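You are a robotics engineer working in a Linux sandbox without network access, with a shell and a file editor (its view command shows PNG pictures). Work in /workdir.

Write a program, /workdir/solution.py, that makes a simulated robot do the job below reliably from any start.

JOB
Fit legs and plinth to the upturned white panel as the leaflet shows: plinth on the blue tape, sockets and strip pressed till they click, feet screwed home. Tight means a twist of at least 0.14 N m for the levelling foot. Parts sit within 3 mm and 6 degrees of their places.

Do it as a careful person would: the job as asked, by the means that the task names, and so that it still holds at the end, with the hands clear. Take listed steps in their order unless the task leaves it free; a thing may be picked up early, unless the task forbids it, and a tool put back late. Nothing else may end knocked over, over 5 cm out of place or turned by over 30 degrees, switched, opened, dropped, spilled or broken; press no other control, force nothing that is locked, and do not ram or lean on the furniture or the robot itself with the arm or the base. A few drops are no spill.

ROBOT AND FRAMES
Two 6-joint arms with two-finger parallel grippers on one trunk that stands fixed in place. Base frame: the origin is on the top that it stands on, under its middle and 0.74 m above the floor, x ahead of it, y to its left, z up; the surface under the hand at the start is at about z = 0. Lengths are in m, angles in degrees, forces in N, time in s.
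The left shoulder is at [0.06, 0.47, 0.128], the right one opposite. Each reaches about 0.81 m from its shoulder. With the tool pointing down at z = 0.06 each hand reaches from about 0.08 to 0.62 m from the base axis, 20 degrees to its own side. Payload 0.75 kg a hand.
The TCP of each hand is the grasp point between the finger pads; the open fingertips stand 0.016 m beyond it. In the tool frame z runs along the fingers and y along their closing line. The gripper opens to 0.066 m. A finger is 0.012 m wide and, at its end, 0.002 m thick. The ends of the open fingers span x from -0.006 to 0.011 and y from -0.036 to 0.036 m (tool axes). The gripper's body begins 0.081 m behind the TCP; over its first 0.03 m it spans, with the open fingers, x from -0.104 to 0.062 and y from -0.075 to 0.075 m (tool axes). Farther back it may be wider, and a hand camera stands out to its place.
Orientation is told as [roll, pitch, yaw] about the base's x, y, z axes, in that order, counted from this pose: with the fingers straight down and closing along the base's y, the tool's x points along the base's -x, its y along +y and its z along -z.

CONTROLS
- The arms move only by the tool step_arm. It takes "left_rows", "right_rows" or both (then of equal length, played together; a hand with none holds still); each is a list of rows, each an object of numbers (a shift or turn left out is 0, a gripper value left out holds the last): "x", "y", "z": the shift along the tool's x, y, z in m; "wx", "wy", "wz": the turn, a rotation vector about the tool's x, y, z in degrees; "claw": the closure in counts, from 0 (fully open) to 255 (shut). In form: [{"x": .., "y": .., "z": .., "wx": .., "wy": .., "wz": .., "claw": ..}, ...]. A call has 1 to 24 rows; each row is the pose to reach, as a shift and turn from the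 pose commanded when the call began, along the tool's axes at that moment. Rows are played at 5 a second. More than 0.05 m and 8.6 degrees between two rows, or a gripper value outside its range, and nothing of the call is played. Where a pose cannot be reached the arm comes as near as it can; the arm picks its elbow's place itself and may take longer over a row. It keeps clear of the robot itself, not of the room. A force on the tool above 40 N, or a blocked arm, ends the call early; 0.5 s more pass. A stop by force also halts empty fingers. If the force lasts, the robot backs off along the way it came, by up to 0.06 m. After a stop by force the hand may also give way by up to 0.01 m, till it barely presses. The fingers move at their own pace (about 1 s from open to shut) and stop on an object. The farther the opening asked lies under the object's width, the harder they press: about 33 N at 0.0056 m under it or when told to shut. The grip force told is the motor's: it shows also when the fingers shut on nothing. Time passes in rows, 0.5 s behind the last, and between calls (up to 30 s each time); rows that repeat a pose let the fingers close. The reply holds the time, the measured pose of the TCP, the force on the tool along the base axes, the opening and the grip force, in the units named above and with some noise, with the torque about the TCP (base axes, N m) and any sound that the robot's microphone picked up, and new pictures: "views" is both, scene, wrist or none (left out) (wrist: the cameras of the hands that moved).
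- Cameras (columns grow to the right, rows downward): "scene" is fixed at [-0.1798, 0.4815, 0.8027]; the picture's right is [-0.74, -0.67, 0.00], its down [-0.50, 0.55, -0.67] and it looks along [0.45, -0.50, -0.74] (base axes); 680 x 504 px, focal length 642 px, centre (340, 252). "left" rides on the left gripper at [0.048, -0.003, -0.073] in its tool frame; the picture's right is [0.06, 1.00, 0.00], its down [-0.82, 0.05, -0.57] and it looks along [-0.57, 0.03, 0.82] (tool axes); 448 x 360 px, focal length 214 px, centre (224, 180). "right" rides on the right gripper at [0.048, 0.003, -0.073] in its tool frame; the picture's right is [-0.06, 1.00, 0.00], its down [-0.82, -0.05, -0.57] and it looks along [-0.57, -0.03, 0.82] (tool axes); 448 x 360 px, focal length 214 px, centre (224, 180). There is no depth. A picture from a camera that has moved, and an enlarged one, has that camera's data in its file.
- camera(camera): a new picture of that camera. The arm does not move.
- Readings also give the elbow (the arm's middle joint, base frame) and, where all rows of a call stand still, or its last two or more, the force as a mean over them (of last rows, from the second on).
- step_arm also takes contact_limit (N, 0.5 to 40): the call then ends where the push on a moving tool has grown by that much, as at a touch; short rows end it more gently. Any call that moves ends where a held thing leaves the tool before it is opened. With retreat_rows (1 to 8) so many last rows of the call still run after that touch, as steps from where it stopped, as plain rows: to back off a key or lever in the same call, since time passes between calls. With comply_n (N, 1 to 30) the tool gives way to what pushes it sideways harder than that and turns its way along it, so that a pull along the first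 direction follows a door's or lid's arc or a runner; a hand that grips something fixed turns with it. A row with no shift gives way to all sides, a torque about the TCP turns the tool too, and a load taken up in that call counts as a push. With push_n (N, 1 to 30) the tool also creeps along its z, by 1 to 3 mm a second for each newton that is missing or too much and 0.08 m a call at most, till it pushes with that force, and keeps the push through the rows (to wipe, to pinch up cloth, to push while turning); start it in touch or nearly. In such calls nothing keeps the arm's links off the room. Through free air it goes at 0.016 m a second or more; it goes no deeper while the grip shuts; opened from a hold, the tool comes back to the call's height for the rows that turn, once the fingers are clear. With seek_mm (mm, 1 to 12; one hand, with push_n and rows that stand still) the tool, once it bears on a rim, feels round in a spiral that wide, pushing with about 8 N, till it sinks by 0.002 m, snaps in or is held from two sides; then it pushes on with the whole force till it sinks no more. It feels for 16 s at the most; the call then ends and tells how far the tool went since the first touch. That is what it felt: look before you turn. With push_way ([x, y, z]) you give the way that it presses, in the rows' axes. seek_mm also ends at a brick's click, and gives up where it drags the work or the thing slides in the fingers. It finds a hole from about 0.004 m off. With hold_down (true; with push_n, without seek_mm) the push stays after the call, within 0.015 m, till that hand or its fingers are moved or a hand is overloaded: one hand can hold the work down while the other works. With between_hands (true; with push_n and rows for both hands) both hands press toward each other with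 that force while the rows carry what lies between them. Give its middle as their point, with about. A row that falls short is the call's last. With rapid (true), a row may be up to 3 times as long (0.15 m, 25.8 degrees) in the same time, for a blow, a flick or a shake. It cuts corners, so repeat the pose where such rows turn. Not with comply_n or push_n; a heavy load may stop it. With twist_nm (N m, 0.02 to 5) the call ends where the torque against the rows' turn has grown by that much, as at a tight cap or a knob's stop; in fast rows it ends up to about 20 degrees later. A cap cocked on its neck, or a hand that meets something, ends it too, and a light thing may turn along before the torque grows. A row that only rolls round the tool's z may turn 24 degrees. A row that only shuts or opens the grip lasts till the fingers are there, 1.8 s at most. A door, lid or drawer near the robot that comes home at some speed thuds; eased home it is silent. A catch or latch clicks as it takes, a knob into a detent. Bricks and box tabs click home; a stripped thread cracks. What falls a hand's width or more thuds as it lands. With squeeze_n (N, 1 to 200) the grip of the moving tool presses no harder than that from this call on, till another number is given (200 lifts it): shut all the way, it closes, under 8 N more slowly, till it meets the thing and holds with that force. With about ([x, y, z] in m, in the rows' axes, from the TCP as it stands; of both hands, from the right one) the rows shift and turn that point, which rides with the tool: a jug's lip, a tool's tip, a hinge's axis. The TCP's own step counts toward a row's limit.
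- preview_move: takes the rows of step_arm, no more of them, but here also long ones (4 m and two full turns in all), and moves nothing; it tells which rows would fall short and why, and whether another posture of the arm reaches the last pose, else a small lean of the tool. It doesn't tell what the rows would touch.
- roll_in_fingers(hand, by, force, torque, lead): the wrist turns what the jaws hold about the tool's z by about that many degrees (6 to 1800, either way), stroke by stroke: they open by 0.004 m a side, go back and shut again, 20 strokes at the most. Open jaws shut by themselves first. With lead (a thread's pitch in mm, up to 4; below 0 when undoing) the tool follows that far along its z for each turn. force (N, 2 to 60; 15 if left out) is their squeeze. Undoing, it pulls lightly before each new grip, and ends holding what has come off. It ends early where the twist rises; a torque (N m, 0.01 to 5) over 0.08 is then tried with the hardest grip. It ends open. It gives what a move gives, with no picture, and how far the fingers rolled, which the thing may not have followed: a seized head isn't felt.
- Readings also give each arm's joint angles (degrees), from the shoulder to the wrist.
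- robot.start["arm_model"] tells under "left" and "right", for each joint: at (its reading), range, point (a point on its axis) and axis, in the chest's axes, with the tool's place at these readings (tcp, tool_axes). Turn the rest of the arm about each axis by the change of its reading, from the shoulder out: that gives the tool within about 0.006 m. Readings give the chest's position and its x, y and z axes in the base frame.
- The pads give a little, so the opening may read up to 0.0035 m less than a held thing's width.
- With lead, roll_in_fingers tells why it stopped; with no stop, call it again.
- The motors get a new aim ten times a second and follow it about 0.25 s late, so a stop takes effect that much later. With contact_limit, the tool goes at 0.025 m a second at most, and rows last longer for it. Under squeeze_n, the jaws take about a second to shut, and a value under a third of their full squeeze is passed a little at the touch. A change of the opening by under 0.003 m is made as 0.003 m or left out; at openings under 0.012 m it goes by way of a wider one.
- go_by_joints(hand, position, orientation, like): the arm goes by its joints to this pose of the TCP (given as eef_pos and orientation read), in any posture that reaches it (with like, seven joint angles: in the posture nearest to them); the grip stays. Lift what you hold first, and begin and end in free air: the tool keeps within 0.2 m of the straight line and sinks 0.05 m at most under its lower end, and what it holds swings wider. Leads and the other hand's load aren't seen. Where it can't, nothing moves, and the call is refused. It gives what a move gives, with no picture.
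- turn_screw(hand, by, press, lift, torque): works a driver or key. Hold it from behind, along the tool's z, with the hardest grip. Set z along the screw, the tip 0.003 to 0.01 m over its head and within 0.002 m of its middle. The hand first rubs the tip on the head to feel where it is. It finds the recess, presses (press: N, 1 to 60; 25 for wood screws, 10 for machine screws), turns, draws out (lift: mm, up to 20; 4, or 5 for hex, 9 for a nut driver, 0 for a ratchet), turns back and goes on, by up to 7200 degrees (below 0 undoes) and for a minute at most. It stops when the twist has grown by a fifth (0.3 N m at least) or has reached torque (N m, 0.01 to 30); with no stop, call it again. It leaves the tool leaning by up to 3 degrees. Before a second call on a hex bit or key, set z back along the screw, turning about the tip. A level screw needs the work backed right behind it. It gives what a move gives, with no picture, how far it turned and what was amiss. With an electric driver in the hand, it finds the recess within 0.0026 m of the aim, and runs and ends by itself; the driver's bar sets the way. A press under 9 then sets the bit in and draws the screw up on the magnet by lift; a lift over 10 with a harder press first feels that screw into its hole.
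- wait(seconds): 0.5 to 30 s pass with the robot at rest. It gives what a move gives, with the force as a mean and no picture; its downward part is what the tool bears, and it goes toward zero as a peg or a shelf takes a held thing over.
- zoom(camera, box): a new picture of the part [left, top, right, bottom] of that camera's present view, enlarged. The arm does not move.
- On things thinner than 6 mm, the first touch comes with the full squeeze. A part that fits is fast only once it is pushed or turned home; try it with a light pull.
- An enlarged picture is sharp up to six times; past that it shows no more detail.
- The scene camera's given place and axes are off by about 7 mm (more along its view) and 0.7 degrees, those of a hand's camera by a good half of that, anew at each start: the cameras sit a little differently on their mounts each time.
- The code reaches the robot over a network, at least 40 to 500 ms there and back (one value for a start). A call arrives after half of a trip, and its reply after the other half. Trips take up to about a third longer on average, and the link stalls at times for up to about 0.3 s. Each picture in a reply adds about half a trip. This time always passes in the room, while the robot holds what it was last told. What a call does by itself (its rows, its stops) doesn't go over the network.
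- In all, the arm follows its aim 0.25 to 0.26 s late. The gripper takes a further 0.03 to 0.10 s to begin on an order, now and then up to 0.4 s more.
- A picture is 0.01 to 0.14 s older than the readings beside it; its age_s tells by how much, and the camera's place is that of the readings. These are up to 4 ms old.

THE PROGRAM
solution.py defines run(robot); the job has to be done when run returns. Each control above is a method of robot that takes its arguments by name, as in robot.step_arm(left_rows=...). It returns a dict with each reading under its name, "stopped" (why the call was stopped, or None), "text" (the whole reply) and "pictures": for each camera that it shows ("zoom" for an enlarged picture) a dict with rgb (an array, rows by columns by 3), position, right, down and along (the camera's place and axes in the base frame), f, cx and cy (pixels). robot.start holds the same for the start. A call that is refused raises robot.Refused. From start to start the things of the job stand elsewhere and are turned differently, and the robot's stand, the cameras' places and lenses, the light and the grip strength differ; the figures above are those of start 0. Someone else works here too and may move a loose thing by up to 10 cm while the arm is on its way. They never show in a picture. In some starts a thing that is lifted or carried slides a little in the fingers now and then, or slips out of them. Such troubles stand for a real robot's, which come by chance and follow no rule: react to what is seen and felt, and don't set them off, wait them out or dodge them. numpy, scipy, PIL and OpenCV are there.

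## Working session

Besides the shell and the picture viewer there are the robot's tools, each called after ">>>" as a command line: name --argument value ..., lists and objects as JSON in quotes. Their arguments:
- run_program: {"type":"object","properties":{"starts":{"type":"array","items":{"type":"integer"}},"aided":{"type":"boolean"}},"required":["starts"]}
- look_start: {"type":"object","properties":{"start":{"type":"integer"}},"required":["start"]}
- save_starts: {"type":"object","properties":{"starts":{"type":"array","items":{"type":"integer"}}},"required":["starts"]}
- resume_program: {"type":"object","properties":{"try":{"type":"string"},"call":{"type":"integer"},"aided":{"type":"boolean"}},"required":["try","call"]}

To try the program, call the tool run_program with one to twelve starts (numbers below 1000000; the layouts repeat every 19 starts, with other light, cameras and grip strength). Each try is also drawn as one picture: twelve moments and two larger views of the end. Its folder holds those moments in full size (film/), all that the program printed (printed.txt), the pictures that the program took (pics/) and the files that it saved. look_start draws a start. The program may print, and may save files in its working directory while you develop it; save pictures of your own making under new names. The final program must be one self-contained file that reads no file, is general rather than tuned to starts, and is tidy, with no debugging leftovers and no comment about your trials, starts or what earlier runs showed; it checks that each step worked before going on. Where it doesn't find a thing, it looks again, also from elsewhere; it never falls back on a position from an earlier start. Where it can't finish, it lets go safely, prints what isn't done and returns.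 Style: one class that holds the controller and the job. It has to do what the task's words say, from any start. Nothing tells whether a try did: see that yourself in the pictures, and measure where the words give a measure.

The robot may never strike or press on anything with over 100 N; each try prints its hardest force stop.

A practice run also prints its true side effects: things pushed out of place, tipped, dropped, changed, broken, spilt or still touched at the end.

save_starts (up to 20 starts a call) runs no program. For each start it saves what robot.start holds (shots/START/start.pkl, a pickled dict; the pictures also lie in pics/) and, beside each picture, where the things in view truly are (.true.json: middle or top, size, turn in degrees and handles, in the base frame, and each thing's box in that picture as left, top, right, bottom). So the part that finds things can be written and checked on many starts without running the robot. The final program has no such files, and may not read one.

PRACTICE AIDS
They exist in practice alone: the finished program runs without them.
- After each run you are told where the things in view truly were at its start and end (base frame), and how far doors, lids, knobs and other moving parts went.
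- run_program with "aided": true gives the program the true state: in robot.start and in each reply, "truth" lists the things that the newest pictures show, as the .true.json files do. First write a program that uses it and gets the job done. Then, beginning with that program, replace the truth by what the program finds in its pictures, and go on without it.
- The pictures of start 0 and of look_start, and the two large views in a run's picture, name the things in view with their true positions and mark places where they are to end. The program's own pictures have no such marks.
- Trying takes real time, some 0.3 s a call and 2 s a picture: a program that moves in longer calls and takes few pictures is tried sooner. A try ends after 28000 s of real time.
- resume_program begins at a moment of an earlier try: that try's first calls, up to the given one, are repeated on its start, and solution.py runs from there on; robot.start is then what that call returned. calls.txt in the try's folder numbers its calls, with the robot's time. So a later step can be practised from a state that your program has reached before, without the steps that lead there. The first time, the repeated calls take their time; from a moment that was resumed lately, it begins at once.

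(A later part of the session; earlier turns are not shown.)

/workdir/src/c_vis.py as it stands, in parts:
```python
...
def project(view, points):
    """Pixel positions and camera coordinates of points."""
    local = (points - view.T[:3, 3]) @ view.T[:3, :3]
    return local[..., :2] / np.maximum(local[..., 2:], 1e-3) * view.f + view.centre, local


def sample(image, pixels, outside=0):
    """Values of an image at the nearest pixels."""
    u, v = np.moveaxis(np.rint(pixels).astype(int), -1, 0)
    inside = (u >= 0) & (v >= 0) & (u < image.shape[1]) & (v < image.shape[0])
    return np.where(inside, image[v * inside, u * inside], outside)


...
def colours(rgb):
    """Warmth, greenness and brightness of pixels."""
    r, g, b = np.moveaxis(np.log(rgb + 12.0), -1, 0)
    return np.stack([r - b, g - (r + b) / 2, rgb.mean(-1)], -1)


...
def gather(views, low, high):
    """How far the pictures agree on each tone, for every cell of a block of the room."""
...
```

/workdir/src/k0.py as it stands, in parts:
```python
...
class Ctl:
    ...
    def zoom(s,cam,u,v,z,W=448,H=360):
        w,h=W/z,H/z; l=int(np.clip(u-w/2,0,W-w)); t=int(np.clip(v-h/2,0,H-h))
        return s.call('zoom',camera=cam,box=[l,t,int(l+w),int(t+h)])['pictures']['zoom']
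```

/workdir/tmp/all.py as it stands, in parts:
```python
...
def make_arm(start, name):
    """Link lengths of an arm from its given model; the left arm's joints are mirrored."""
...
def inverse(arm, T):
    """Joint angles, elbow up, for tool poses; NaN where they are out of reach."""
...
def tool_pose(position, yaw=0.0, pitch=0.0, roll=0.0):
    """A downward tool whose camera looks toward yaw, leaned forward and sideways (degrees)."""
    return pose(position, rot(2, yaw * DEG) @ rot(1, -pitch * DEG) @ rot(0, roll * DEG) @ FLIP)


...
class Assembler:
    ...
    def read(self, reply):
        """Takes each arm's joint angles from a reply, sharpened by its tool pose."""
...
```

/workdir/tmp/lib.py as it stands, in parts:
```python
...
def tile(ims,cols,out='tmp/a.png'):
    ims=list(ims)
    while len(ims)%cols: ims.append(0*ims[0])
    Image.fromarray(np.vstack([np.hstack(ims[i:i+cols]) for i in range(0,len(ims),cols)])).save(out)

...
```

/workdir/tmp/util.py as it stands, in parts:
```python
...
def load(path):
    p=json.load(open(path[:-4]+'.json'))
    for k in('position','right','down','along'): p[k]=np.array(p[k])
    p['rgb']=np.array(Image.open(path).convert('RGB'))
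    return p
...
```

```bash
cd /workdir && cat tmp/lib.py tmp/cal.py tmp/t.py src/k0.py; cat shots/0/pics/000_scene.true.json | head -150
```

```text
import sys,pickle,glob,json,time,os
from PIL import Image
open('/workdir/tmp/all.py','w').write(''.join(open(f).read() for f in sorted(glob.glob('/workdir/src/[a-f]_*.py')))); exec(compile(open('/workdir/tmp/all.py').read(),'/workdir/tmp/all.py','exec'))
np.set_printoptions(precision=2,suppress=True,linewidth=180)
def campose(p): return pose(p['position'],Rotation.from_matrix(np.c_[p['right'],p['down'],p['along']]).as_matrix())
def mkview(p,T=None):
    v=Record(T=campose(p) if T is None else T,f=p['f'],centre=np.array([p['cx'],p['cy']])-0.5,rgb=p['rgb'],smooth=cv2.GaussianBlur(p['rgb'].astype(np.float32),(0,0),0.7),clear=np.pad(np.ones((p['rgb'].shape[0]-6,p['rgb'].shape[1]-6),np.uint8),3)); develop(v,p['rgb']); return v
def loadpic(path):
    p=json.load(open(path[:-4]+'.json')); p['rgb']=np.array(Image.open(path).convert('RGB')); return p
def toolpose(r,h): return pose(r[h+'_eef_pos'],Rotation.from_euler('xyz',r[h+'_orientation'],degrees=True).as_matrix()@np.diag([-1.,1,-1]))
def draw(v,items,scale=2,gamma=1.0,r=12):
    im=cv2.resize((255*(getattr(v,'rgb',v.smooth)/255.)**gamma).astype(np.uint8),None,fx=scale,fy=scale,interpolation=cv2.INTER_CUBIC)
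    for k,(shape,T) in enumerate(items):
        m=find_edges(v,shape,T,0.001,[it for j,it in enumerate(items) if j!=k])
        if m is None: continue
        for q in project(v,apply(T,shape.edges[m.index,:3]))[0]:
            cv2.circle(im,tuple(((q+0.5)*scale*16-8).astype(int)),r,(0,255,0),-1,cv2.LINE_AA,4)
    return im
def tile(ims,cols,out='tmp/a.png'):
    ims=list(ims)
    while len(ims)%cols: ims.append(0*ims[0])
    Image.fromarray(np.vstack([np.hstack(ims[i:i+cols]) for i in range(0,len(ims),cols)])).save(out)

def survey(k,run='013'):
    st,sc,log=pickle.load(open(f'runs/{run}_start{k}/log.pkl','rb')); A=Assembler(Record(start=st)); views=[]
    for h,r,c in log: A.read(r); views.append(A.make_view(A.arms[h],c['pictures'][h]))
    truth={}
    for t in [t for x in [st,sc]+[c for h,r,c in log] for t in (x.get('truth') or [])]:
        if 'centre' in t: truth[(t['name'],tuple(np.round(t['centre'],2)))]=t
    return A,views,list(truth.values())
exec(open('tmp/lib.py').read())
U=np.array([1e3,1e3,1e3,57.3,57.3,57.3])
for k in map(int,sys.argv[1:]):
    A,views,truth=survey(k); t=time.time(); ok=A.calibrate(views)
    p=[t for t in truth if 'panel' in t['name']][0]
    print(k,ok,round(time.time()-t,1),'s panel',A.panel[:3,3]*1000-np.array(p['centre'])*1000,round(np.degrees(np.arctan2(A.panel[1,0],A.panel[0,0]))-p['yaw'],1))
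    for a in A.arms.values(): print('   ',np.degrees(a.offset),'adj',(diff(np.eye(4),a.mount@inv(a.seen_mount))*U)[:3],'base',a.errors[12:]*U)
    pickle.dump((A.arms,A.panel,views,truth),open(f'tmp/cal{k}.pkl','wb'))
print([t for t in truth if 'strip' in t['name']])
exec(open('tmp/lib.py').read())
k=int(sys.argv[1]); arms,panel,views,truth=pickle.load(open(f'tmp/cal{k}.pkl','rb'))
t=time.time(); g=gather(views,(0.04,-0.56),(0.58,0.52)); print('gather',time.time()-t)
def im(z):
    o=np.full(g.seen.shape+(3,),(255,0,255),np.uint8)
    for t,c in dict(table=(0,0,160),wood=(170,120,40),grey=(130,130,130),white=(255,255,255),green=(0,200,0),red=(255,0,0),black=(0,0,0)).items(): o[g.votes[t][z]>0.2]=c
    return o[::-1,::-1]
gr=lambda a:np.dstack([np.clip(a,0,255).astype(np.uint8)[::-1,::-1]]*3)
tile([cv2.resize(x,None,fx=1.3,fy=1.3) for x in (im(0),im(9),im(24),gr(g.seen*100),gr(g.votes['edge'][9]*127+127),gr(g.votes['edge'][24]*127+127))],3)
for kind in KINDS:
    t=time.time(); P=propose(g,kind); t1=time.time()-t; out=[]
    for sc,T in P[:16 if kind.count>1 else 5]:
        c=apply(T,kind.middle[None])[0]; vs=sorted([v for v in views if sample(v.clear,project(v,c)[0])],key=lambda v:np.linalg.norm(v.T[:3,3]-c))[:5]
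        if not vs: continue
        f=fit(vs,kind,T,spread(4,8),(4,3,2,1.2)); c=apply(f.T,kind.middle[None])[0]
        near=min([(np.linalg.norm(c-x['centre']),x['tilt']) for x in truth if kind.name in x['name'].split()[-1]]+[(9,0)])
        out.append('%.2f/%.2f/%.2f t%d%s'%(sc,f.support,coverage(vs,kind,f.T),np.degrees(np.arccos(f.T[2,2])),'*%d'%near[1] if near[0]<0.012 else ''))
    print(kind.name,len(P),'%.1f %.1f'%(t1,time.time()-t-t1),' | '.join(out))
import pickle, time, os
np.set_printoptions(suppress=True,linewidth=200,precision=3)
FLIP=np.diag([-1.,1,-1]); JOINTS=[0,1,3,4,5,6]
FLANGE=np.array([[0,0,1.],[0,1,0],[-1,0,0]])
def rot(axis,a):
    a=np.asarray(a,float); R=np.zeros(a.shape+(3,3)); i,j=(axis+1)%3,(axis+2)%3
    R[...,axis,axis]=1; R[...,i,i]=R[...,j,j]=np.cos(a); R[...,j,i]=np.sin(a); R[...,i,j]=-np.sin(a); return R
def rpy(o): return Rot.from_euler('xyz',o,degrees=True).as_matrix()@FLIP
def make_arm(robot,h):
    m=robot.start['arm_model'][h]; P=np.array(m['point']); up=P[3]-P[1]; m1=m['axis'][0][2]; signs=np.array([m1,1,1,m1,1,m1])
    return NS(name=h,signs=signs,shoulder=P[1]+[0,0,robot.start['chest position'][2]],upper=np.linalg.norm(up),bend=np.arctan2(up@rot(2,m1*np.radians(m['at'][0]))[:,0],up[2])-np.radians(m['at'][1]),
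       fore=np.linalg.norm(P[5]-P[3]),hand=np.linalg.norm(np.array(m['tcp'])-P[5]),limits=np.radians(m['range'])[JOINTS],cmd=None)
def fk(a,q):
    q=np.asarray(q); B=rot(2,q[...,0]); F=B@rot(1,q[...,1]+q[...,2]-np.pi/2)
    R=F@rot(0,q[...,3])@rot(1,q[...,4])@rot(0,q[...,5])@a.flange
    T=np.zeros(q.shape[:-1]+(4,4)); T[...,3,3]=1; T[...,:3,:3]=R
    T[...,:3,3]=a.shoulder+a.upper*(B@rot(1,q[...,1]+a.bend))[...,2]+a.fore*F[...,0]+a.hand*R[...,2]
    return T
def ik(a,T):
    w=T[...,:3,3]-a.hand*T[...,:3,2]-a.shoulder; d=np.linalg.norm(w,axis=-1)
    with np.errstate(invalid='ignore'):
        inner=np.arccos((d*d-a.upper**2-a.fore**2)/(2*a.upper*a.fore))
    q1=np.arctan2(w[...,1],w[...,0]); q2=np.arccos(w[...,2]/d)-np.arctan2(a.fore*np.sin(inner),a.upper+a.fore*np.cos(inner))-a.bend; q3=inner+a.bend
    W=np.swapaxes(rot(2,q1)@rot(1,q2+q3-np.pi/2),-1,-2)@T[...,:3,:3]@a.flange.T
    return np.stack([q1,q2,q3,np.arctan2(W[...,1,0],-W[...,2,0]),np.arccos(np.clip(W[...,0,0],-1,1)),np.arctan2(W[...,0,1],W[...,0,2])],-1)
def jac(a,q):
    T=fk(a,q); return np.array([np.r_[B[:3,3]-T[:3,3],Rot.from_matrix(B[:3,:3]@T[:3,:3].T).as_rotvec()] for B in fk(a,q+1e-5*np.eye(6))]).T/1e-5
class Ctl:
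    def __init__(s,robot):
        s.robot=robot; s.log=[]; s.arms={h:make_arm(robot,h) for h in('left','right')}
        for a in s.arms.values(): a.flange=rot(1,np.pi/2)
        s.read(robot.start)
    def read(s,r):
        s.last=r
        for h,a in s.arms.items():
            q=np.radians(r[h+'_joint angles'])[JOINTS]*a.signs; a.T=pose(r[h+'_eef_pos'],rpy(r[h+'_orientation'])); T=fk(a,q)
            e=np.r_[a.T[:3,3]-T[:3,3],Rot.from_matrix(a.T[:3,:3]@T[:3,:3].T).as_rotvec()]; w=np.array([8,8,8,1,1,1.])
            J=jac(a,q)*w[:,None]; a.q=q+np.linalg.solve(J.T@J+np.eye(6),J.T@(w*e)); a.e=e
            a.F=np.array(r[h+'_contact_force']); a.width=r[h+'_grip_width']
    def call(s,name,**k):
        r=getattr(s.robot,name)(**k)
        if 'left_eef_pos' in r: s.read(r)
        s.log.append((name,k,dict(r),{h:(a.q.copy(),None if a.cmd is None else a.cmd.copy()) for h,a in s.arms.items()}))
        if r.get('stopped'): print('STOPPED',r['stopped'])
        return r
    def jump(s,a,T):
        o=Rot.from_matrix(T[:3,:3]@FLIP).as_euler('xyz',degrees=True); q=ik(a,T); old=a.cmd; a.cmd=q
        try: s.call('go_by_joints',hand=a.name,position=T[:3,3].tolist(),orientation=o.tolist(),like=np.insert(np.degrees(q*a.signs),2,0).tolist())
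        except s.robot.Refused: a.cmd=old; raise
    def play(s,a,qs,claw=None,**k):
        out=[]; p=a.cmd
        for q in qs:
            d=diff(fk(a,p),fk(a,q)); n=int(np.ceil(max(1e-3,np.linalg.norm(d[:3])/0.04,np.linalg.norm(d[3:])/0.13)))
            out+=[p+(q-p)*(i+1)/n for i in range(n)]; p=q
        qs=out
        for i in range(0,len(qs),24):
            T0=fk(a,a.cmd); rows=[]
            for q in qs[i:i+24]:
                d=diff(T0,fk(a,q)); rows.append(dict(zip(['x','y','z','wx','wy','wz'],map(float,np.r_[d[:3],np.degrees(d[3:])]))))
                if claw is not None: rows[-1]['claw']=claw
            a.cmd=q; r=s.call('step_arm',**{a.name+'_rows':rows},**k)
        return r
    def zoom(s,cam,u,v,z,W=448,H=360):
        w,h=W/z,H/z; l=int(np.clip(u-w/2,0,W-w)); t=int(np.clip(v-h/2,0,H-h))
        return s.call('zoom',camera=cam,box=[l,t,int(l+w),int(t+h)])['pictures']['zoom']
{"time_s": 0.0, "things": [{"name": "slim unit floor panel", "centre": [0.298, 0.009, 0.009], "size": [0.264, 0.24, 0.018], "yaw": -90.0, "tilt": 0, "foot_top_z": [0.0, 0.018], "box": [246, 194, 442, 371]}, {"name": "square leg", "centre": [0.264, 0.209, 0.06], "size": [0.024, 0.024, 0.075], "yaw": -89.0, "tilt": 0, "foot_top_z": [0.022, 0.097], "box": [233, 318, 263, 368]}, {"name": "square leg", "centre": [0.262, -0.185, 0.06], "size": [0.024, 0.024, 0.075], "yaw": -89.0, "tilt": 0, "foot_top_z": [0.022, 0.097], "box": [415, 176, 438, 221]}, {"name": "square leg", "centre": [0.262, 0.293, 0.06], "size": [0.024, 0.024, 0.075], "yaw": -89.0, "tilt": 0, "foot_top_z": [0.022, 0.097], "box": [204, 364, 218, 409]}, {"name": "square leg", "centre": [0.263, -0.269, 0.06], "size": [0.024, 0.024, 0.075], "yaw": -89.0, "tilt": 0, "foot_top_z": [0.022, 0.097], "box": [444, 152, 468, 196]},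 {"name": "red plinth collar", "centre": [0.405, -0.183, 0.031], "size": [0.036, 0.049, 0.018], "yaw": -89.0, "tilt": 0, "foot_top_z": [0.022, 0.04], "box": [345, 161, 375, 187]}, {"name": "red plinth collar", "centre": [0.407, -0.267, 0.031], "size": [0.036, 0.049, 0.018], "yaw": -89.0, "tilt": 0, "foot_top_z": [0.022, 0.04], "box": [375, 140, 404, 164]}, {"name": "notched green plinth", "centre": [0.299, -0.359, 0.066], "size": [0.264, 0.024, 0.088], "yaw": 1.0, "tilt": 0, "foot_top_z": [0.022, 0.11], "box": [409, 88, 542, 190]}, {"name": "vent grille", "centre": [0.408, 0.255, 0.045], "size": [0.112, 0.021, 0.045], "yaw": -89.0, "tilt": 0, "foot_top_z": [0.022, 0.067], "box": [122, 313, 151, 350]}, {"name": "leg socket", "centre": [0.194, 0.207, 0.031], "size": [0.054, 0.038, 0.038], "yaw": -89.0, "tilt": 0, "foot_top_z": [0.012, 0.05], "box": [263, 361, 310, 408]}, {"name": "levelling foot", "centre": [0.334, 0.211, 0.021], "size": [0.042, 0.042, 0.03], "yaw": -89.0, "tilt": 0, "foot_top_z": [0.006, 0.036], "box": [207, 322, 233, 343]}, {"name": "leg socket", "centre": [0.192, -0.186, 0.031], "size": [0.054, 0.038, 0.038], "yaw": -89.0, "tilt": 0, "foot_top_z": [0.012, 0.05], "box": [440, 213, 477, 248]}, {"name": "levelling foot", "centre": [0.332, -0.184, 0.021], "size": [0.042, 0.042, 0.03], "yaw": -89.0, "tilt": 0, "foot_top_z": [0.006, 0.036], "box": [381, 183, 405, 204]}, {"name": "leg socket", "centre": [0.192, 0.291, 0.031], "size": [0.054, 0.038, 0.038], "yaw": -89.0, "tilt": 0, "foot_top_z": [0.012, 0.05], "box": [216, 403, 266, 453]}, {"name": "levelling foot", "centre": [0.332, 0.295, 0.021], "size": [0.042, 0.042, 0.03], "yaw": -89.0, "tilt": 0, "foot_top_z": [0.006, 0.036]}, {"name": "leg socket", "centre": [0.119, -0.212, 0.018], "size": [0.054, 0.038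, 0.038], "yaw": -61.0, "tilt": 33, "foot_top_z": [-0.008, 0.044], "box": [491, 231, 521, 269]}]}
```

View /workdir/start0/pics/000_scene.png

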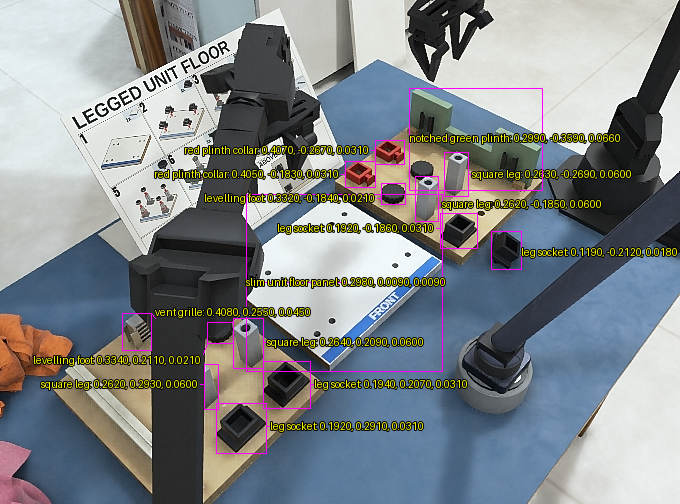

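```bash
cd /workdir && export OMP_NUM_THREADS=1 && python3 - <<'E'
import json,glob,numpy as np
for k in range(19):
    T={}
    for f in glob.glob(f'shots/{k}/pics/*.true.json'):
        for t in json.load(open(f))['things']:
            if 'centre' in t: T[(t['name'],tuple(t['centre']))]=t
    T=list(T.values())
    p=[t for t in T if 'panel' in t['name']]
    s=f"{k}: panel {p[0]['centre'][:2]} {p[0]['yaw']} " if p else f'{k}: '
    for t in T:
        n=t['name'].split()[-1]
        if n in('plinth','strip','grille'): s+=f" {n} {t['centre'][:2]} {t['yaw']:.0f}"
    print(s)
    for t in T:
        n=t['name'].split()[-1]
        z={'socket':0.031,'leg':0.06,'foot':0.021,'collar':0.031,'plinth':0.066,'grille':0.045,'strip':0.04,'panel':0.009}.get(n)
        if z is None or t['tilt']>2 or abs(t['centre'][2]-z)>0.002: print('      ',t['name'],t['centre'],t['yaw'],t['tilt'])
E
ls runs/003_start2/ runs/003_start2/pics | head -50
```

```text
0: panel [0.298, 0.009] -90.0  plinth [0.299, -0.359] 1 grille [0.408, 0.255] -89
       leg socket [0.119, -0.212, 0.018] -61.0 33
1: panel [0.309, -0.052] -177.0  plinth [0.329, -0.418] -2 grille [0.448, 0.223] -91
       leg socket [0.192, 0.126, 0.018] 155.0 33
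       levelling foot [0.375, 0.129, 0.014] 160.0 47
       leg socket [0.167, -0.244, 0.018] -110.0 33
2: panel [0.358, 0.01] 90.0  plinth [0.344, -0.355] 1 grille [0.444, 0.274] -89
3: panel [0.327, -0.04] -84.0  plinth [0.357, -0.414] -1 grille [0.455, 0.21] -89
       leg socket [0.173, -0.235, 0.019] 156.0 0
4: panel [0.352, -0.047] -90.0  plinth [0.348, -0.413] 0 grille [0.45, 0.233] -83
       leg socket [0.174, -0.264, 0.019] 11.0 93
5: panel [0.321, -0.032] -92.0  plinth [0.357, -0.405] 1 grille [0.46, 0.214] -90
       leg socket [0.177, -0.268, 0.018] -49.0 33
6: panel [0.346, -0.028] 93.0  plinth [0.35, -0.406] 0 grille [0.468, 0.212] -89
       leg socket [0.171, -0.222, 0.019] -66.0 0
       leg socket [0.172, -0.294, 0.018] 78.0 33
7: panel [0.338, -0.039] -94.0  plinth [0.35, -0.406] 0 grille [0.459, 0.213] -88
       leg socket [0.166, -0.261, 0.019] -62.0 0
8: panel [0.33, -0.03] -90.0  plinth [0.35, -0.406] 0 grille [0.455, 0.219] -85
       leg socket [0.18, -0.235, 0.018] -102.0 33
9: panel [0.324, -0.037] -94.0  plinth [0.338, -0.415] -4 grille [0.457, 0.205] -94
       leg socket [0.168, -0.321, 0.018] 55.0 33
10: panel [0.291, 0.016] -96.0  plinth [0.3, -0.356] 0 grille [0.404, 0.258] -94
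       leg socket [0.135, -0.201, 0.019] 82.0 0
11: panel [0.279, -0.02] 175.0  plinth [0.358, -0.405] 0 grille [0.449, 0.208] -92
       leg socket [0.168, -0.322, 0.019] 115.0 0
12: panel [0.277, -0.027] -90.0  plinth [0.35, -0.406] 0 grille [0.45, 0.215] -87
       leg socket [0.166, -0.219, 0.019] -146.0 0
13: panel [0.323, -0.039] -92.0  plinth [0.35, -0.406] 0 grille [0.454, 0.228] -88
       leg socket [0.171, -0.249, 0.019] -135.0 0
       leg socket [0.172, -0.336, 0.018] -76.0 33
14: panel [0.338, -0.026] -91.0  plinth [0.35, -0.406] 0 grille [0.453, 0.215] -89
       leg socket [0.168, -0.302, 0.019] -93.0 0
15: panel [0.352, -0.019] 177.0  plinth [0.35, -0.406] 0 grille [0.46, 0.214] -90
       leg socket [0.165, -0.324, 0.019] 111.0 0
16: panel [0.33, -0.03] -90.0  plinth [0.34, -0.412] -3 grille [0.47, 0.197] -90
       leg socket [0.17, -0.263, 0.018] 95.0 33
17: panel [0.348, -0.088] -92.0  plinth [0.35, -0.456] 0 grille [0.463, 0.167] -90
       leg socket [0.177, -0.375, 0.019] -115.0 0
18: panel [0.348, -0.021] -90.0  plinth [0.35, -0.406] 0 grille [0.46, 0.214] -90
       leg socket [0.173, -0.269, 0.018] 124.0 33
       leg socket [0.167, -0.327, 0.019] -137.0 93
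runs/003_start2/:
calls.txt
film
film.png
pics
printed.txt
solution.py

runs/003_start2/pics:
000_left.json
000_left.png
000_right.json
000_right.png
000_scene.json
000_scene.png
003_right.json
003_right.png
004_scene.json
004_scene.png
005_zoom.json
005_zoom.png
006_zoom.json
006_zoom.png
007_zoom.json
007_zoom.png
008_zoom.json
008_zoom.png
```

```bash
cd /workdir && python3 - <<'E'
from PIL import Image
import glob
fs=sorted(glob.glob('runs/003_start2/pics/*zoom.png'))
for f in fs: print(f,Image.open(f).size)
ims=[Image.open(f).convert('RGB').resize((680,504)) for f in fs[:4]]
o=Image.new('RGB',(1360,1008))
for i,m in enumerate(ims): o.paste(m,((i%2)*680,(i//2)*504))
o.save('tmp/a.png')
E
ls runs/004_start2/pics runs/005_start2/pics | head -120
```

```text
runs/003_start2/pics/005_zoom.png (448, 360)
runs/003_start2/pics/006_zoom.png (448, 360)
runs/003_start2/pics/007_zoom.png (448, 360)
runs/003_start2/pics/008_zoom.png (680, 504)
runs/004_start2/pics:
000_left.json
000_left.png
000_right.json
000_right.png
000_scene.json
000_scene.png
003_scene.json
003_scene.png
004_zoom.json
004_zoom.png
005_zoom.json
005_zoom.png
006_zoom.json
006_zoom.png
007_zoom.json
007_zoom.png
008_zoom.json
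008_zoom.png
009_zoom.json
009_zoom.png
010_zoom.json
010_zoom.png
011_zoom.json
011_zoom.png
012_zoom.json
012_zoom.png
013_zoom.json
013_zoom.png
014_zoom.json
014_zoom.png
015_zoom.json
015_zoom.png

runs/005_start2/pics:
000_left.json
000_left.png
000_right.json
000_right.png
000_scene.json
000_scene.png
003_right.json
003_right.png
004_right.json
004_right.png
006_right.json
006_right.png
007_right.json
007_right.png
008_right.json
008_right.png
010_right.json
010_right.png
011_right.json
011_right.png
013_right.json
013_right.png
014_right.json
014_right.png
015_right.json
015_right.png
017_right.json
017_right.png
018_right.json
018_right.png
019_right.json
019_right.png
021_right.json
021_right.png
```

View /workdir/tmp/a.png

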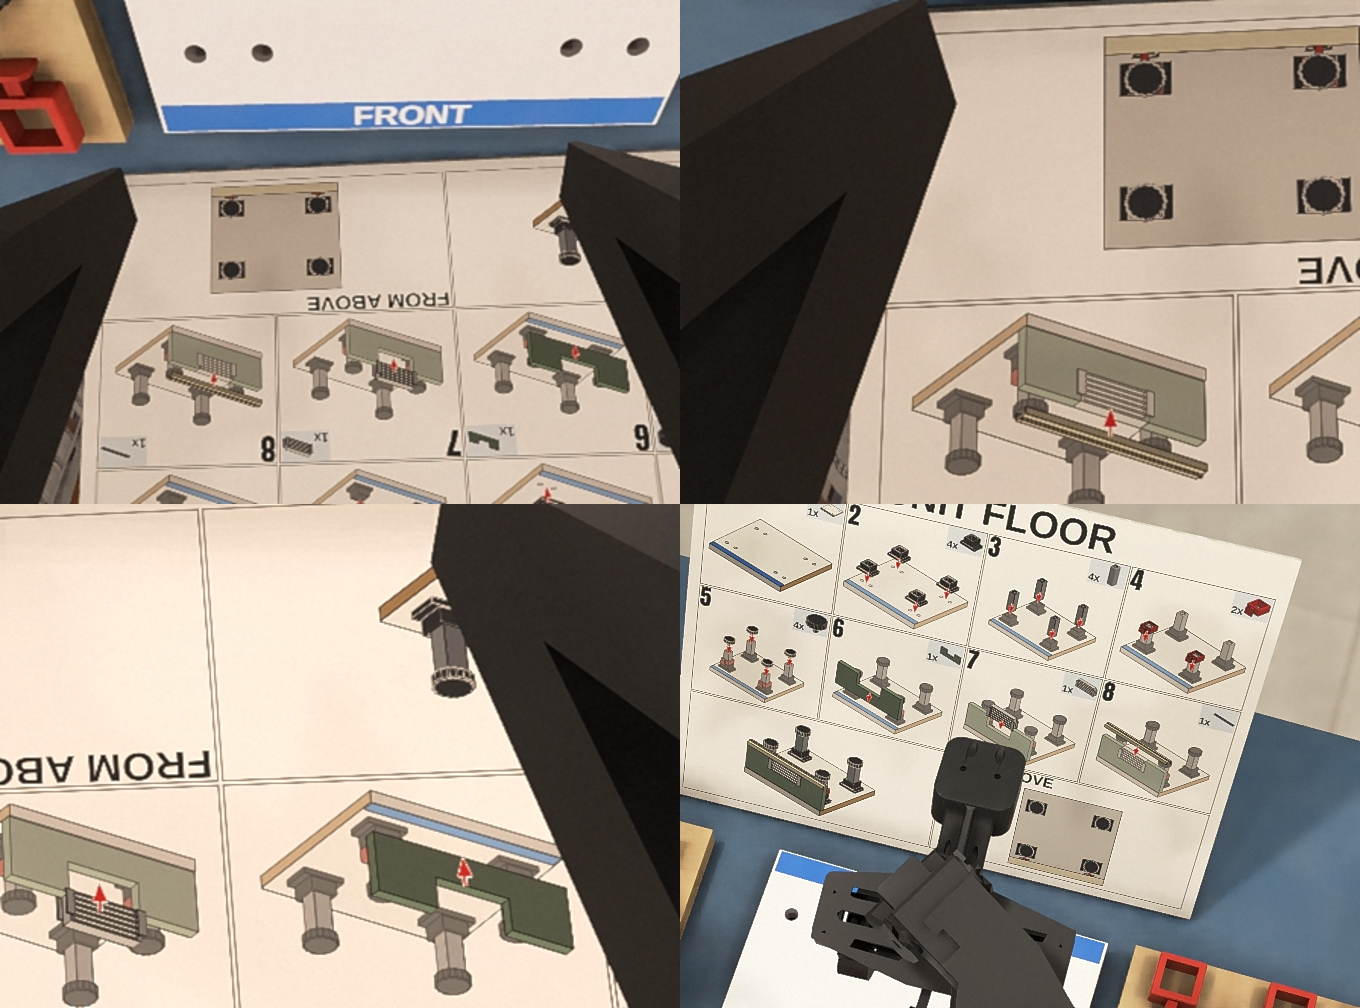

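```bash
cd /workdir && export OMP_NUM_THREADS=1 OPENBLAS_NUM_THREADS=1 && python3 - <<'E'
exec(open('tmp/lib.py').read())
for k in (0,1,2,11,17):
    st=pickle.load(open(f'shots/{k}/start.pkl','rb'))
    a=make_arm(st,'right'); print(k,a.shoulder*1000,a.upper,a.fore,a.hand,np.degrees(a.bend), np.array(st['pictures']['scene']['position']),st['pictures']['scene']['f'],st['pictures']['left']['f'])
print(np.degrees(a.limits)); print(np.degrees(make_arm(st,'left').limits))
st,sc,log=pickle.load(open('runs/013_start1/log.pkl','rb'))
print(log[0][1].keys()); print(log[0][1]['text']); print([round(r['time'],1) for h,r,c in log])
for z in (0.03,0.06,0.12,0.15,0.2):
    rs=np.arange(0.4,0.75,0.002)
    print(z,[round(rs[np.isfinite(inverse(a,np.array([tool_pose([0.06+r,-0.47,z],0,p) for r in rs]))).all(1)].max(),3) for p in (0,5,10,20,30)])
print(np.degrees(inverse(a,tool_pose([0.06+.56,-0.47,.12]))))
E
cat src/exp.py; cat runs/012_start5/printed.txt | head -60
```

```text
0 [  60. -470.  128.] 0.3059312667904345 0.2999405607782982 0.19980663152157885 11.224585097845582 [-0.18  0.48  0.8 ] 641.8 214.2
1 [  60. -470.  128.] 0.3058694165816517 0.3000186827515913 0.19970986455355677 11.227880009210441 [-0.07  0.85  0.98] 692.4 214.2
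2 [  60. -470.  128.] 0.3059227026554257 0.30001021649270543 0.19981131099114485 11.216299167821898 [-0.13 -0.12  1.34] 692.4 214.2
11 [  60. -470.  128.] 0.30588824756763705 0.3000116497738046 0.19970943893566973 11.225278298124293 [-0.37  0.67  1.  ] 692.4 214.2
17 [  60.  -470.   127.9] 0.30591202983864496 0.2999800993399396 0.19980913392535385 11.226842449221751 [-0.21  0.58  0.77] 568.4 214.2
[[-175.  175.]
 [-104.   70.]
 [   2.  178.]
 [-175.  175.]
 [-105.  126.]
 [-175.  175.]]
[[-175.  175.]
 [-104.   70.]
 [   2.  178.]
 [-175.  175.]
 [-105.  126.]
 [-175.  175.]]
dict_keys(['stopped', 'text', 'time', 'left_eef_pos', 'left_orientation', 'left_contact_force', 'left_torque', 'left_grip_width', 'left_finger_force', 'left_joint angles', 'left_elbow', 'right_eef_pos', 'right_orientation', 'right_contact_force', 'right_torque', 'right_grip_width', 'right_finger_force', 'right_joint angles', 'right_elbow', 'chest position', 'chest axes', 'truth', 'pictures'])
time: 6.0
left_eef_pos: [0.1692, 0.2733, 0.256]
left_orientation: [0.8, 0.4, 0.1]
left_contact_force: [-1.5, 4.1, -3.8]
left_torque: [0.15, 0.07, 0.03]
left_grip_width: 0.0659
left_finger_force: 0.0
left_joint angles: [61.0, -24.5, 0.0, 108.8, 0.0, 96.7, 61.0]
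left_elbow: [0.0259, 0.531, 0.4261]
right_eef_pos: [0.2635, -0.4695, 0.2662]
right_orientation: [-0.1, 0.9, -0.1]
right_contact_force: [4.8, 0.4, 2.3]
right_torque: [0.02, -0.18, 0.01]
right_grip_width: 0.0659
right_finger_force: 0.1
right_joint angles: [0.3, -28.3, 0.0, 109.6, -0.1, 99.7, 0.3]
right_elbow: [-0.0299, -0.47, 0.4199]
chest position: [0.0001, 0.0001, 0.128]
chest axes: [[1.0, 0.0, 0.0], [0.0, 1.0, 0.0], [0.0, 0.0, 1.0]]
[6.0, 8.5, 11.6, 14.2, 17.4, 20.2, 22.8, 25.7, 31.2, 33.7, 39.0, 44.5, 47.1, 50.2, 52.7, 56.0, 58.8, 61.3, 64.3, 69.8, 72.3, 77.6]
0.03 [np.float64(0.596), np.float64(0.614), np.float64(0.632), np.float64(0.666), np.float64(0.7)]
0.06 [np.float64(0.59), np.float64(0.608), np.float64(0.626), np.float64(0.662), np.float64(0.696)]
0.12 [np.float64(0.574), np.float64(0.592), np.float64(0.61), np.float64(0.646), np.float64(0.682)]
0.15 [np.float64(0.562), np.float64(0.58), np.float64(0.598), np.float64(0.636), np.float64(0.672)]
0.2 [np.float64(0.54), np.float64(0.558), np.float64(0.576), np.float64(0.614), np.float64(0.652)]
[ 0.   47.67 35.84  0.   96.49  0.  ]
def run(robot):
    s=Ctl(robot); L,R=s.arms['left'],s.arms['right']; D=np.degrees
    s.jump(L,pose([0.3,0.42,0.25],rpy([0,0,0]))); s.jump(R,pose([0.3,-0.3,0.25],rpy([0,0,0])))
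    a=R; P=np.array([0.22,-0.3,0.17]); T=pose(P,rpy([0,0,0])); q=ik(a,T)
    def rep(name,f,n=10):
        s.jump(a,T); o=[]
        for i in range(n): f(i); o.append(np.r_[(a.T[:3,3]-P)*1000,D(diff(T,a.T)[3:])])
        print(name); 
        for r in np.array(o).T[:3]: print('  ',' '.join('%5.1f'%x for x in r))
        print('   rot sd',np.array(o)[1:,3:].std(0))
    rep('loop',lambda i:s.call('step_arm',right_rows=[dict(x=.012,y=.012,z=-.012)]*2+[dict(x=0)]),16)
    rep('zero',lambda i:s.call('step_arm',right_rows=[dict(x=0)]))
    rep('loop slow',lambda i:s.call('step_arm',right_rows=[dict(x=k,y=k,z=-k) for k in(.012,.012,.008,.005,.003,.002,.001,0,0,0)]),16)
    def f(i): s.jump(a,pose(P+[-.012,.012,.012],T[:3,:3])); s.jump(a,T)
    rep('jump',f)
    rep('small y',lambda i:s.call('step_arm',right_rows=[dict(y=0.0003)]),24)
    rep('small y loops',lambda i:s.call('step_arm',right_rows=[dict(y=0.004),dict(y=0.004),dict(y=0.0003)]),16)
    rep('dither',lambda i:s.call('step_arm',right_rows=[dict(x=k,y=k,z=-k) for k in(.012,-.010,.008,-.007,.006,-.005,.004,-.003,.002,-.001,0)]),12)
    pickle.dump(s.log,open('log.pkl','wb'))
loop
    -0.9  -1.6  -0.2   0.4  -1.1  -2.3  -1.5  -0.5  -2.0  -1.7  -2.4  -2.1  -1.9  -1.5  -1.2  -1.2
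     1.1   0.4   0.7   0.2   1.8   2.2   2.8   2.0   0.8   0.4   0.6   1.6   0.8   0.0  -0.2   0.2
    -4.9  -3.9  -2.4  -2.2  -2.1  -2.3  -2.5  -2.5  -3.1  -3.6  -3.7  -2.0  -2.9  -3.5  -3.0  -3.4
   rot sd [0.114 0.112 0.025]
zero
    -0.8  -0.8  -0.7  -0.7  -0.7  -0.7  -0.7  -0.7  -0.7  -0.7
    -0.3  -0.3  -0.3  -0.5  -0.5  -0.5  -0.5  -0.5  -0.6  -0.6
    -3.7  -3.7  -3.7  -4.0  -4.0  -4.0  -4.0  -4.0  -4.0  -4.0
   rot sd [0.05  0.031 0.   ]
loop slow
     0.2  -0.5  -1.0  -0.9  -0.3  -0.1  -0.7  -0.8  -1.2  -0.9  -0.8  -0.6  -1.0   0.0   0.1  -0.9
     0.7   0.6   0.9   0.5   0.0   0.2  -0.1   1.0   0.3   0.0  -0.1   0.1   0.6  -1.2   0.1  -0.1
    -2.1  -2.3  -1.7  -2.2  -1.7  -1.7  -2.4  -2.0  -1.6  -1.9  -2.4  -1.2  -1.5  -1.9  -0.3  -1.7
   rot sd [0.061 0.05  0.025]
jump
    -1.2  -1.0  -1.0  -0.9  -0.7  -1.0  -1.0  -0.8  -1.0  -1.3
     0.3   0.3   0.7   0.8   0.7   0.1   0.8   0.7   0.9   0.4
    -1.3  -0.9  -0.9  -0.5  -0.9  -1.4  -0.5  -1.0  -1.1  -1.3
   rot sd [0.05  0.031 0.   ]
small y
    -1.2  -1.1  -1.1  -1.1  -1.0  -1.0  -1.3  -1.4  -1.3  -1.2  -1.1  -1.2  -1.1  -1.5  -1.5  -1.6  -1.5  -1.4  -1.4  -1.5  -1.5  -1.5  -1.8  -1.7
    -0.1  -0.1  -0.2  -0.1  -0.1   0.0   0.4   0.5   0.6   0.7   0.7   1.0   1.0   1.9   1.9   2.3   2.4   2.3   2.4   2.8   3.1   3.5   3.9   4.0
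    -1.8  -2.2  -2.3  -2.3  -2.3  -2.3  -2.3  -2.1  -2.1  -2.0  -2.0  -2.3  -2.2  -2.3  -2.2  -2.5  -2.5  -2.3  -2.2  -2.3  -2.3  -2.5  -2.4  -2.3
   rot sd [0.041 0.028 0.041]
small y loops
     0.1  -0.1  -0.5  -0.4  -1.4  -1.6  -1.4  -1.9  -1.6  -1.8  -2.1  -1.8  -1.3  -0.9  -0.9  -1.1
     0.7   0.8   1.3   1.2   1.9   2.2   2.1   2.6   2.3   2.7   3.3   3.6   3.7   4.5   4.6   4.9
    -3.7  -3.8  -3.6  -3.5  -3.5  -3.5  -3.4  -3.5  -3.5  -3.5  -3.3  -3.6  -4.0  -3.1  -3.1  -3.2
   rot sd [0.04  0.05  0.049]
dither
     0.0  -1.0   0.2  -0.8  -0.5  -0.5  -1.1  -0.2  -0.7   0.1  -1.3  -1.0
     0.1  -1.6  -0.3   0.2  -1.3  -0.1  -1.5  -0.6  -0.4  -0.5  -0.5  -0.8
    -4.6  -6.6  -5.0  -5.5  -5.5  -4.3  -6.3  -5.0  -4.5  -4.3  -5.0  -4.7
   rot sd [0.13  0.131 0.045]
```

```bash
cd /workdir && export OMP_NUM_THREADS=1 OPENBLAS_NUM_THREADS=1 && cat > tmp/t.py <<'E'
exec(open('tmp/lib.py').read())
ims=[]
for k in (1,2,4,11,13,14,17,18):
    arms,panel,views,truth=pickle.load(open(f'tmp/cal{k}.pkl','rb'))
    g=gather(views,(0.0,-0.56),(0.70,0.52))
    o=np.full(g.seen.shape+(3,),(255,0,255),np.uint8)
    for t,c in dict(table=(0,0,160),wood=(170,120,40),grey=(130,130,130),white=(255,255,255),green=(0,200,0),red=(255,0,0),black=(0,0,0)).items(): o[g.votes[t][5]>0.1]=c
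    ims.append(o[::-1,::-1])
tile(ims,3)
tile([v.smooth.astype(np.uint8) for v in views[:12]],4,'tmp/b.png')
E
python3 tmp/t.py
```

```text
(no output)
```

View /workdir/tmp/a.png

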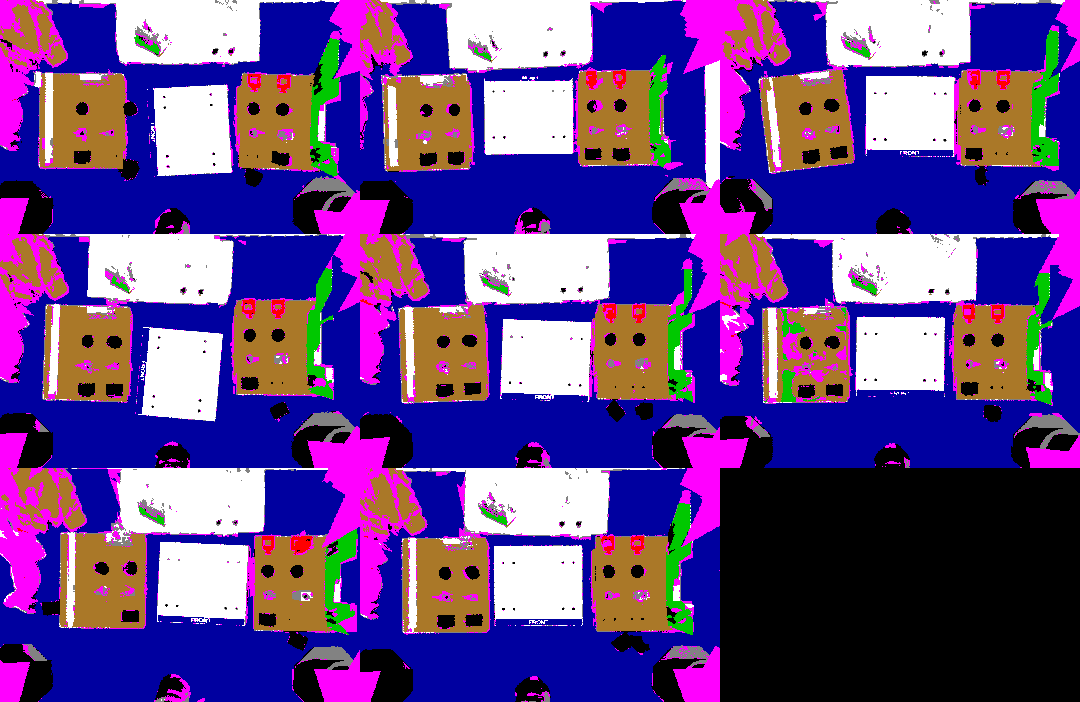

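View /workdir/tmp/b.png

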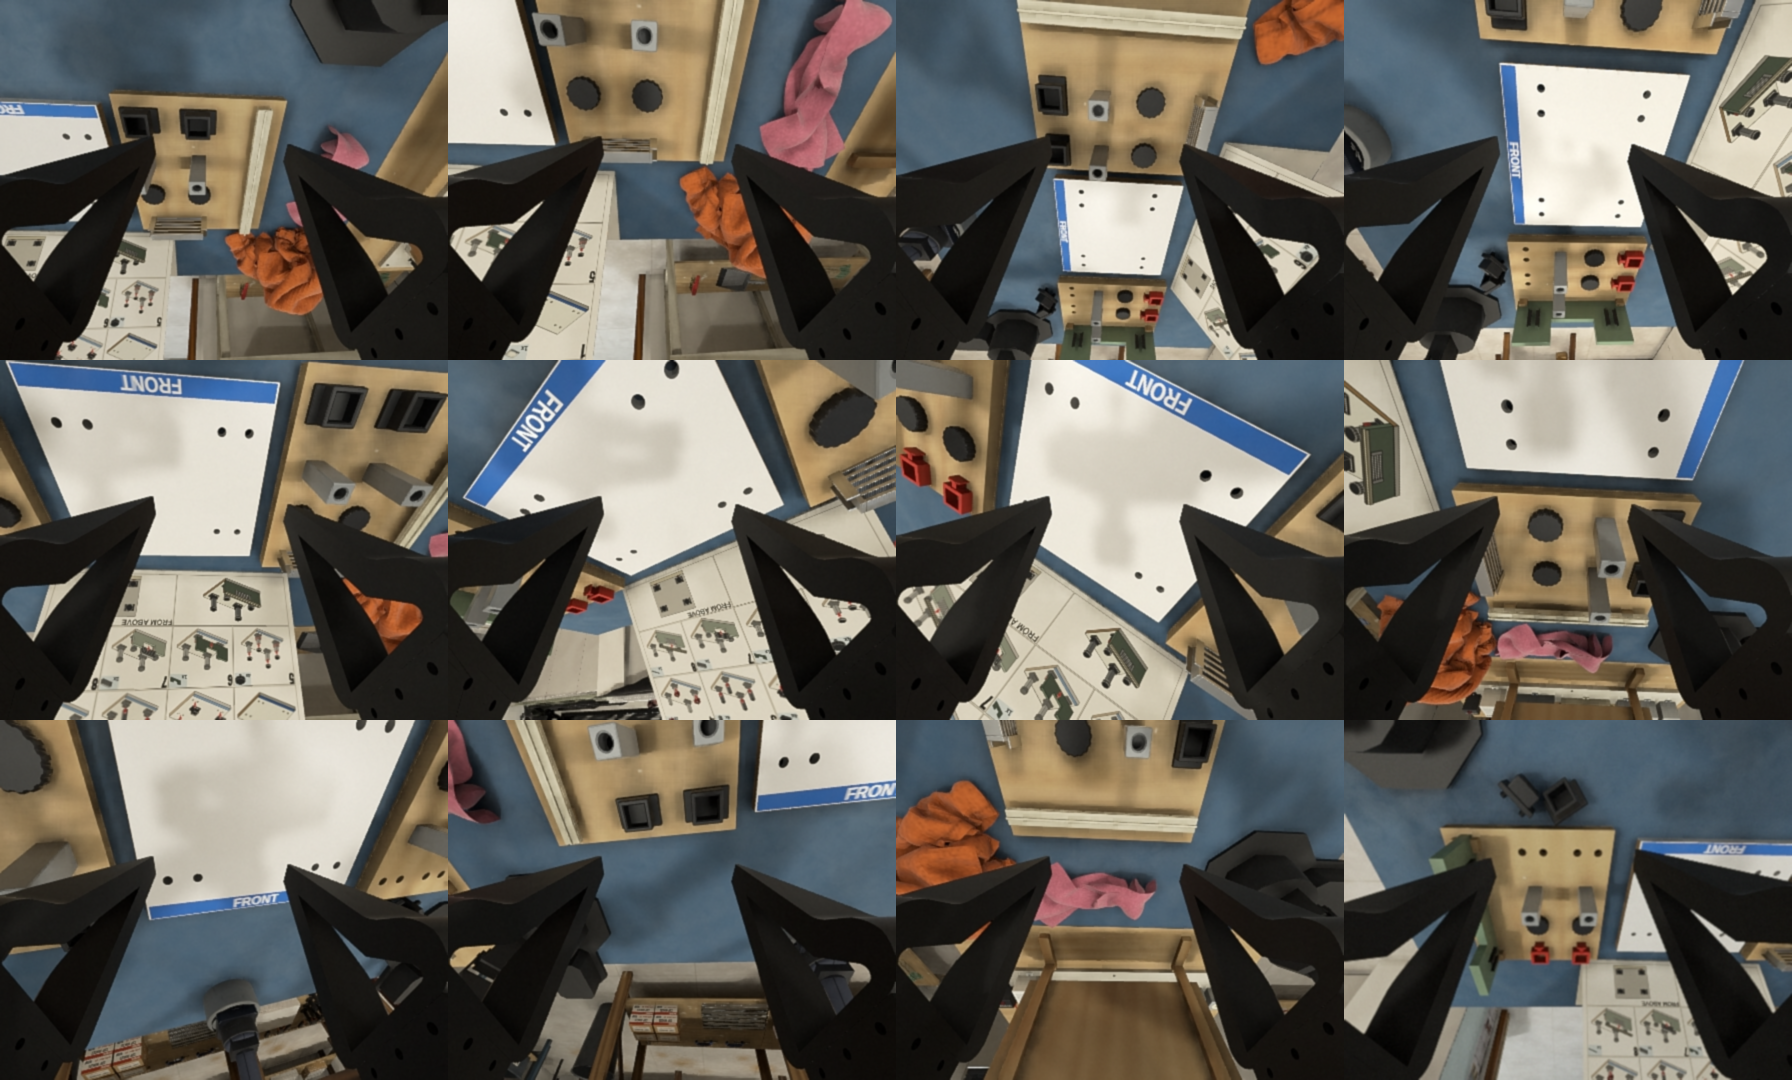

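```bash
cd /workdir && export OMP_NUM_THREADS=1 OPENBLAS_NUM_THREADS=1 && cat > tmp/t.py <<'E'
exec(open('tmp/lib.py').read())
ims=[]
for k in (1,2,4,11,13,14,17,18):
    arms,panel,views,truth=pickle.load(open(f'tmp/cal{k}.pkl','rb'))
    out=[]
    for nm,pts,off in (('plinthtop','plinth',[(x,0,0.044) for x in(-.11,-.09,-.07,.07,.09,.11)]),('plinthface','plinth',[(x,0.004,0.02) for x in(-.12,-.06,.06,.12)]),('leg','leg',[(x,y,0.0375) for x in(-.009,.009) for y in(-.009,.009)]),('legside','leg',[(0,0,0)]),('grille','grille',[(0,y,0.022) for y in(-.03,0,.03)]),('strip','strip',[(x,0,0) for x in(-.1,0,.1)])):
        C=[]
        for t in truth:
            if t['name'].endswith(pts):
                for v in views:
                    px,l=project(v,np.array(t['centre'])+np.array(off)+[*(panel[:2,3]-[x for x in truth if 'panel' in x['name']][0]['centre'][:2]),0])
                    ok=(sample(v.clear,px)>0)&(l[:,2]>0.03)&(np.linalg.norm(l,axis=1)<0.3)
                    table,wood=v.arm.colours
                    for p in px[ok]:
                        c=colours(v.smooth[int(p[1]+.5),int(p[0]+.5)])-(table+wood)*[.5,.5,0]; g=(wood[0]-table[0])/2
                        C.append([c[0]/g,c[1]/g+.1,c[2]/wood[2]])
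        if C: out.append(f'{nm} {np.median(C,0)}')
    print(k,*out)
    if k in(1,14,17): ims+=[v.smooth.astype(np.uint8) for v in (views[11],views[12],views[13],views[21])]
tile(ims,4)
E
python3 tmp/t.py
```

```text
1 plinthtop [0.13 0.27 1.01] plinthface [0.48 0.36 0.43] leg [-0.01 -0.    1.2 ] legside [0.01 0.   0.7 ] grille [ 0.04 -0.    1.12]
2 plinthtop [0.04 0.28 1.12] plinthface [0.3  0.38 0.67] leg [-0.04  0.01  1.22] legside [0.01 0.   0.79] grille [-0.01  0.02  1.28]
4 plinthtop [0.01 0.32 1.13] plinthface [0.34 0.36 0.58] leg [-0.05  0.02  1.21] legside [-0.04  0.01  0.76] grille [0.06 0.   1.06]
11 plinthtop [0.04 0.2  1.29] plinthface [0.35 0.39 0.6 ] leg [-0.06  0.01  1.27] legside [-0.05  0.01  0.7 ] grille [0.06 0.   1.12]
13 plinthtop [0.06 0.28 1.13] plinthface [0.34 0.38 0.6 ] leg [0.01 0.   1.22] legside [0.01 0.   0.74] grille [0.02 0.   1.14] strip [0.28 0.07 1.3 ]
14 plinthtop [-0.    0.2   1.24] plinthface [0.36 0.37 0.71] leg [-0.09  0.    1.28] legside [0.   0.01 0.64] grille [ 0.09 -0.    1.17]
17 leg [0.02 0.02 1.22] legside [0.01 0.01 0.87] grille [0.02 0.01 1.13]
18 plinthtop [0.04 0.28 1.07] plinthface [0.38 0.37 0.52] leg [-0.04  0.02  1.17] legside [-0.07  0.02  0.69] grille [0.01 0.01 1.06]
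```

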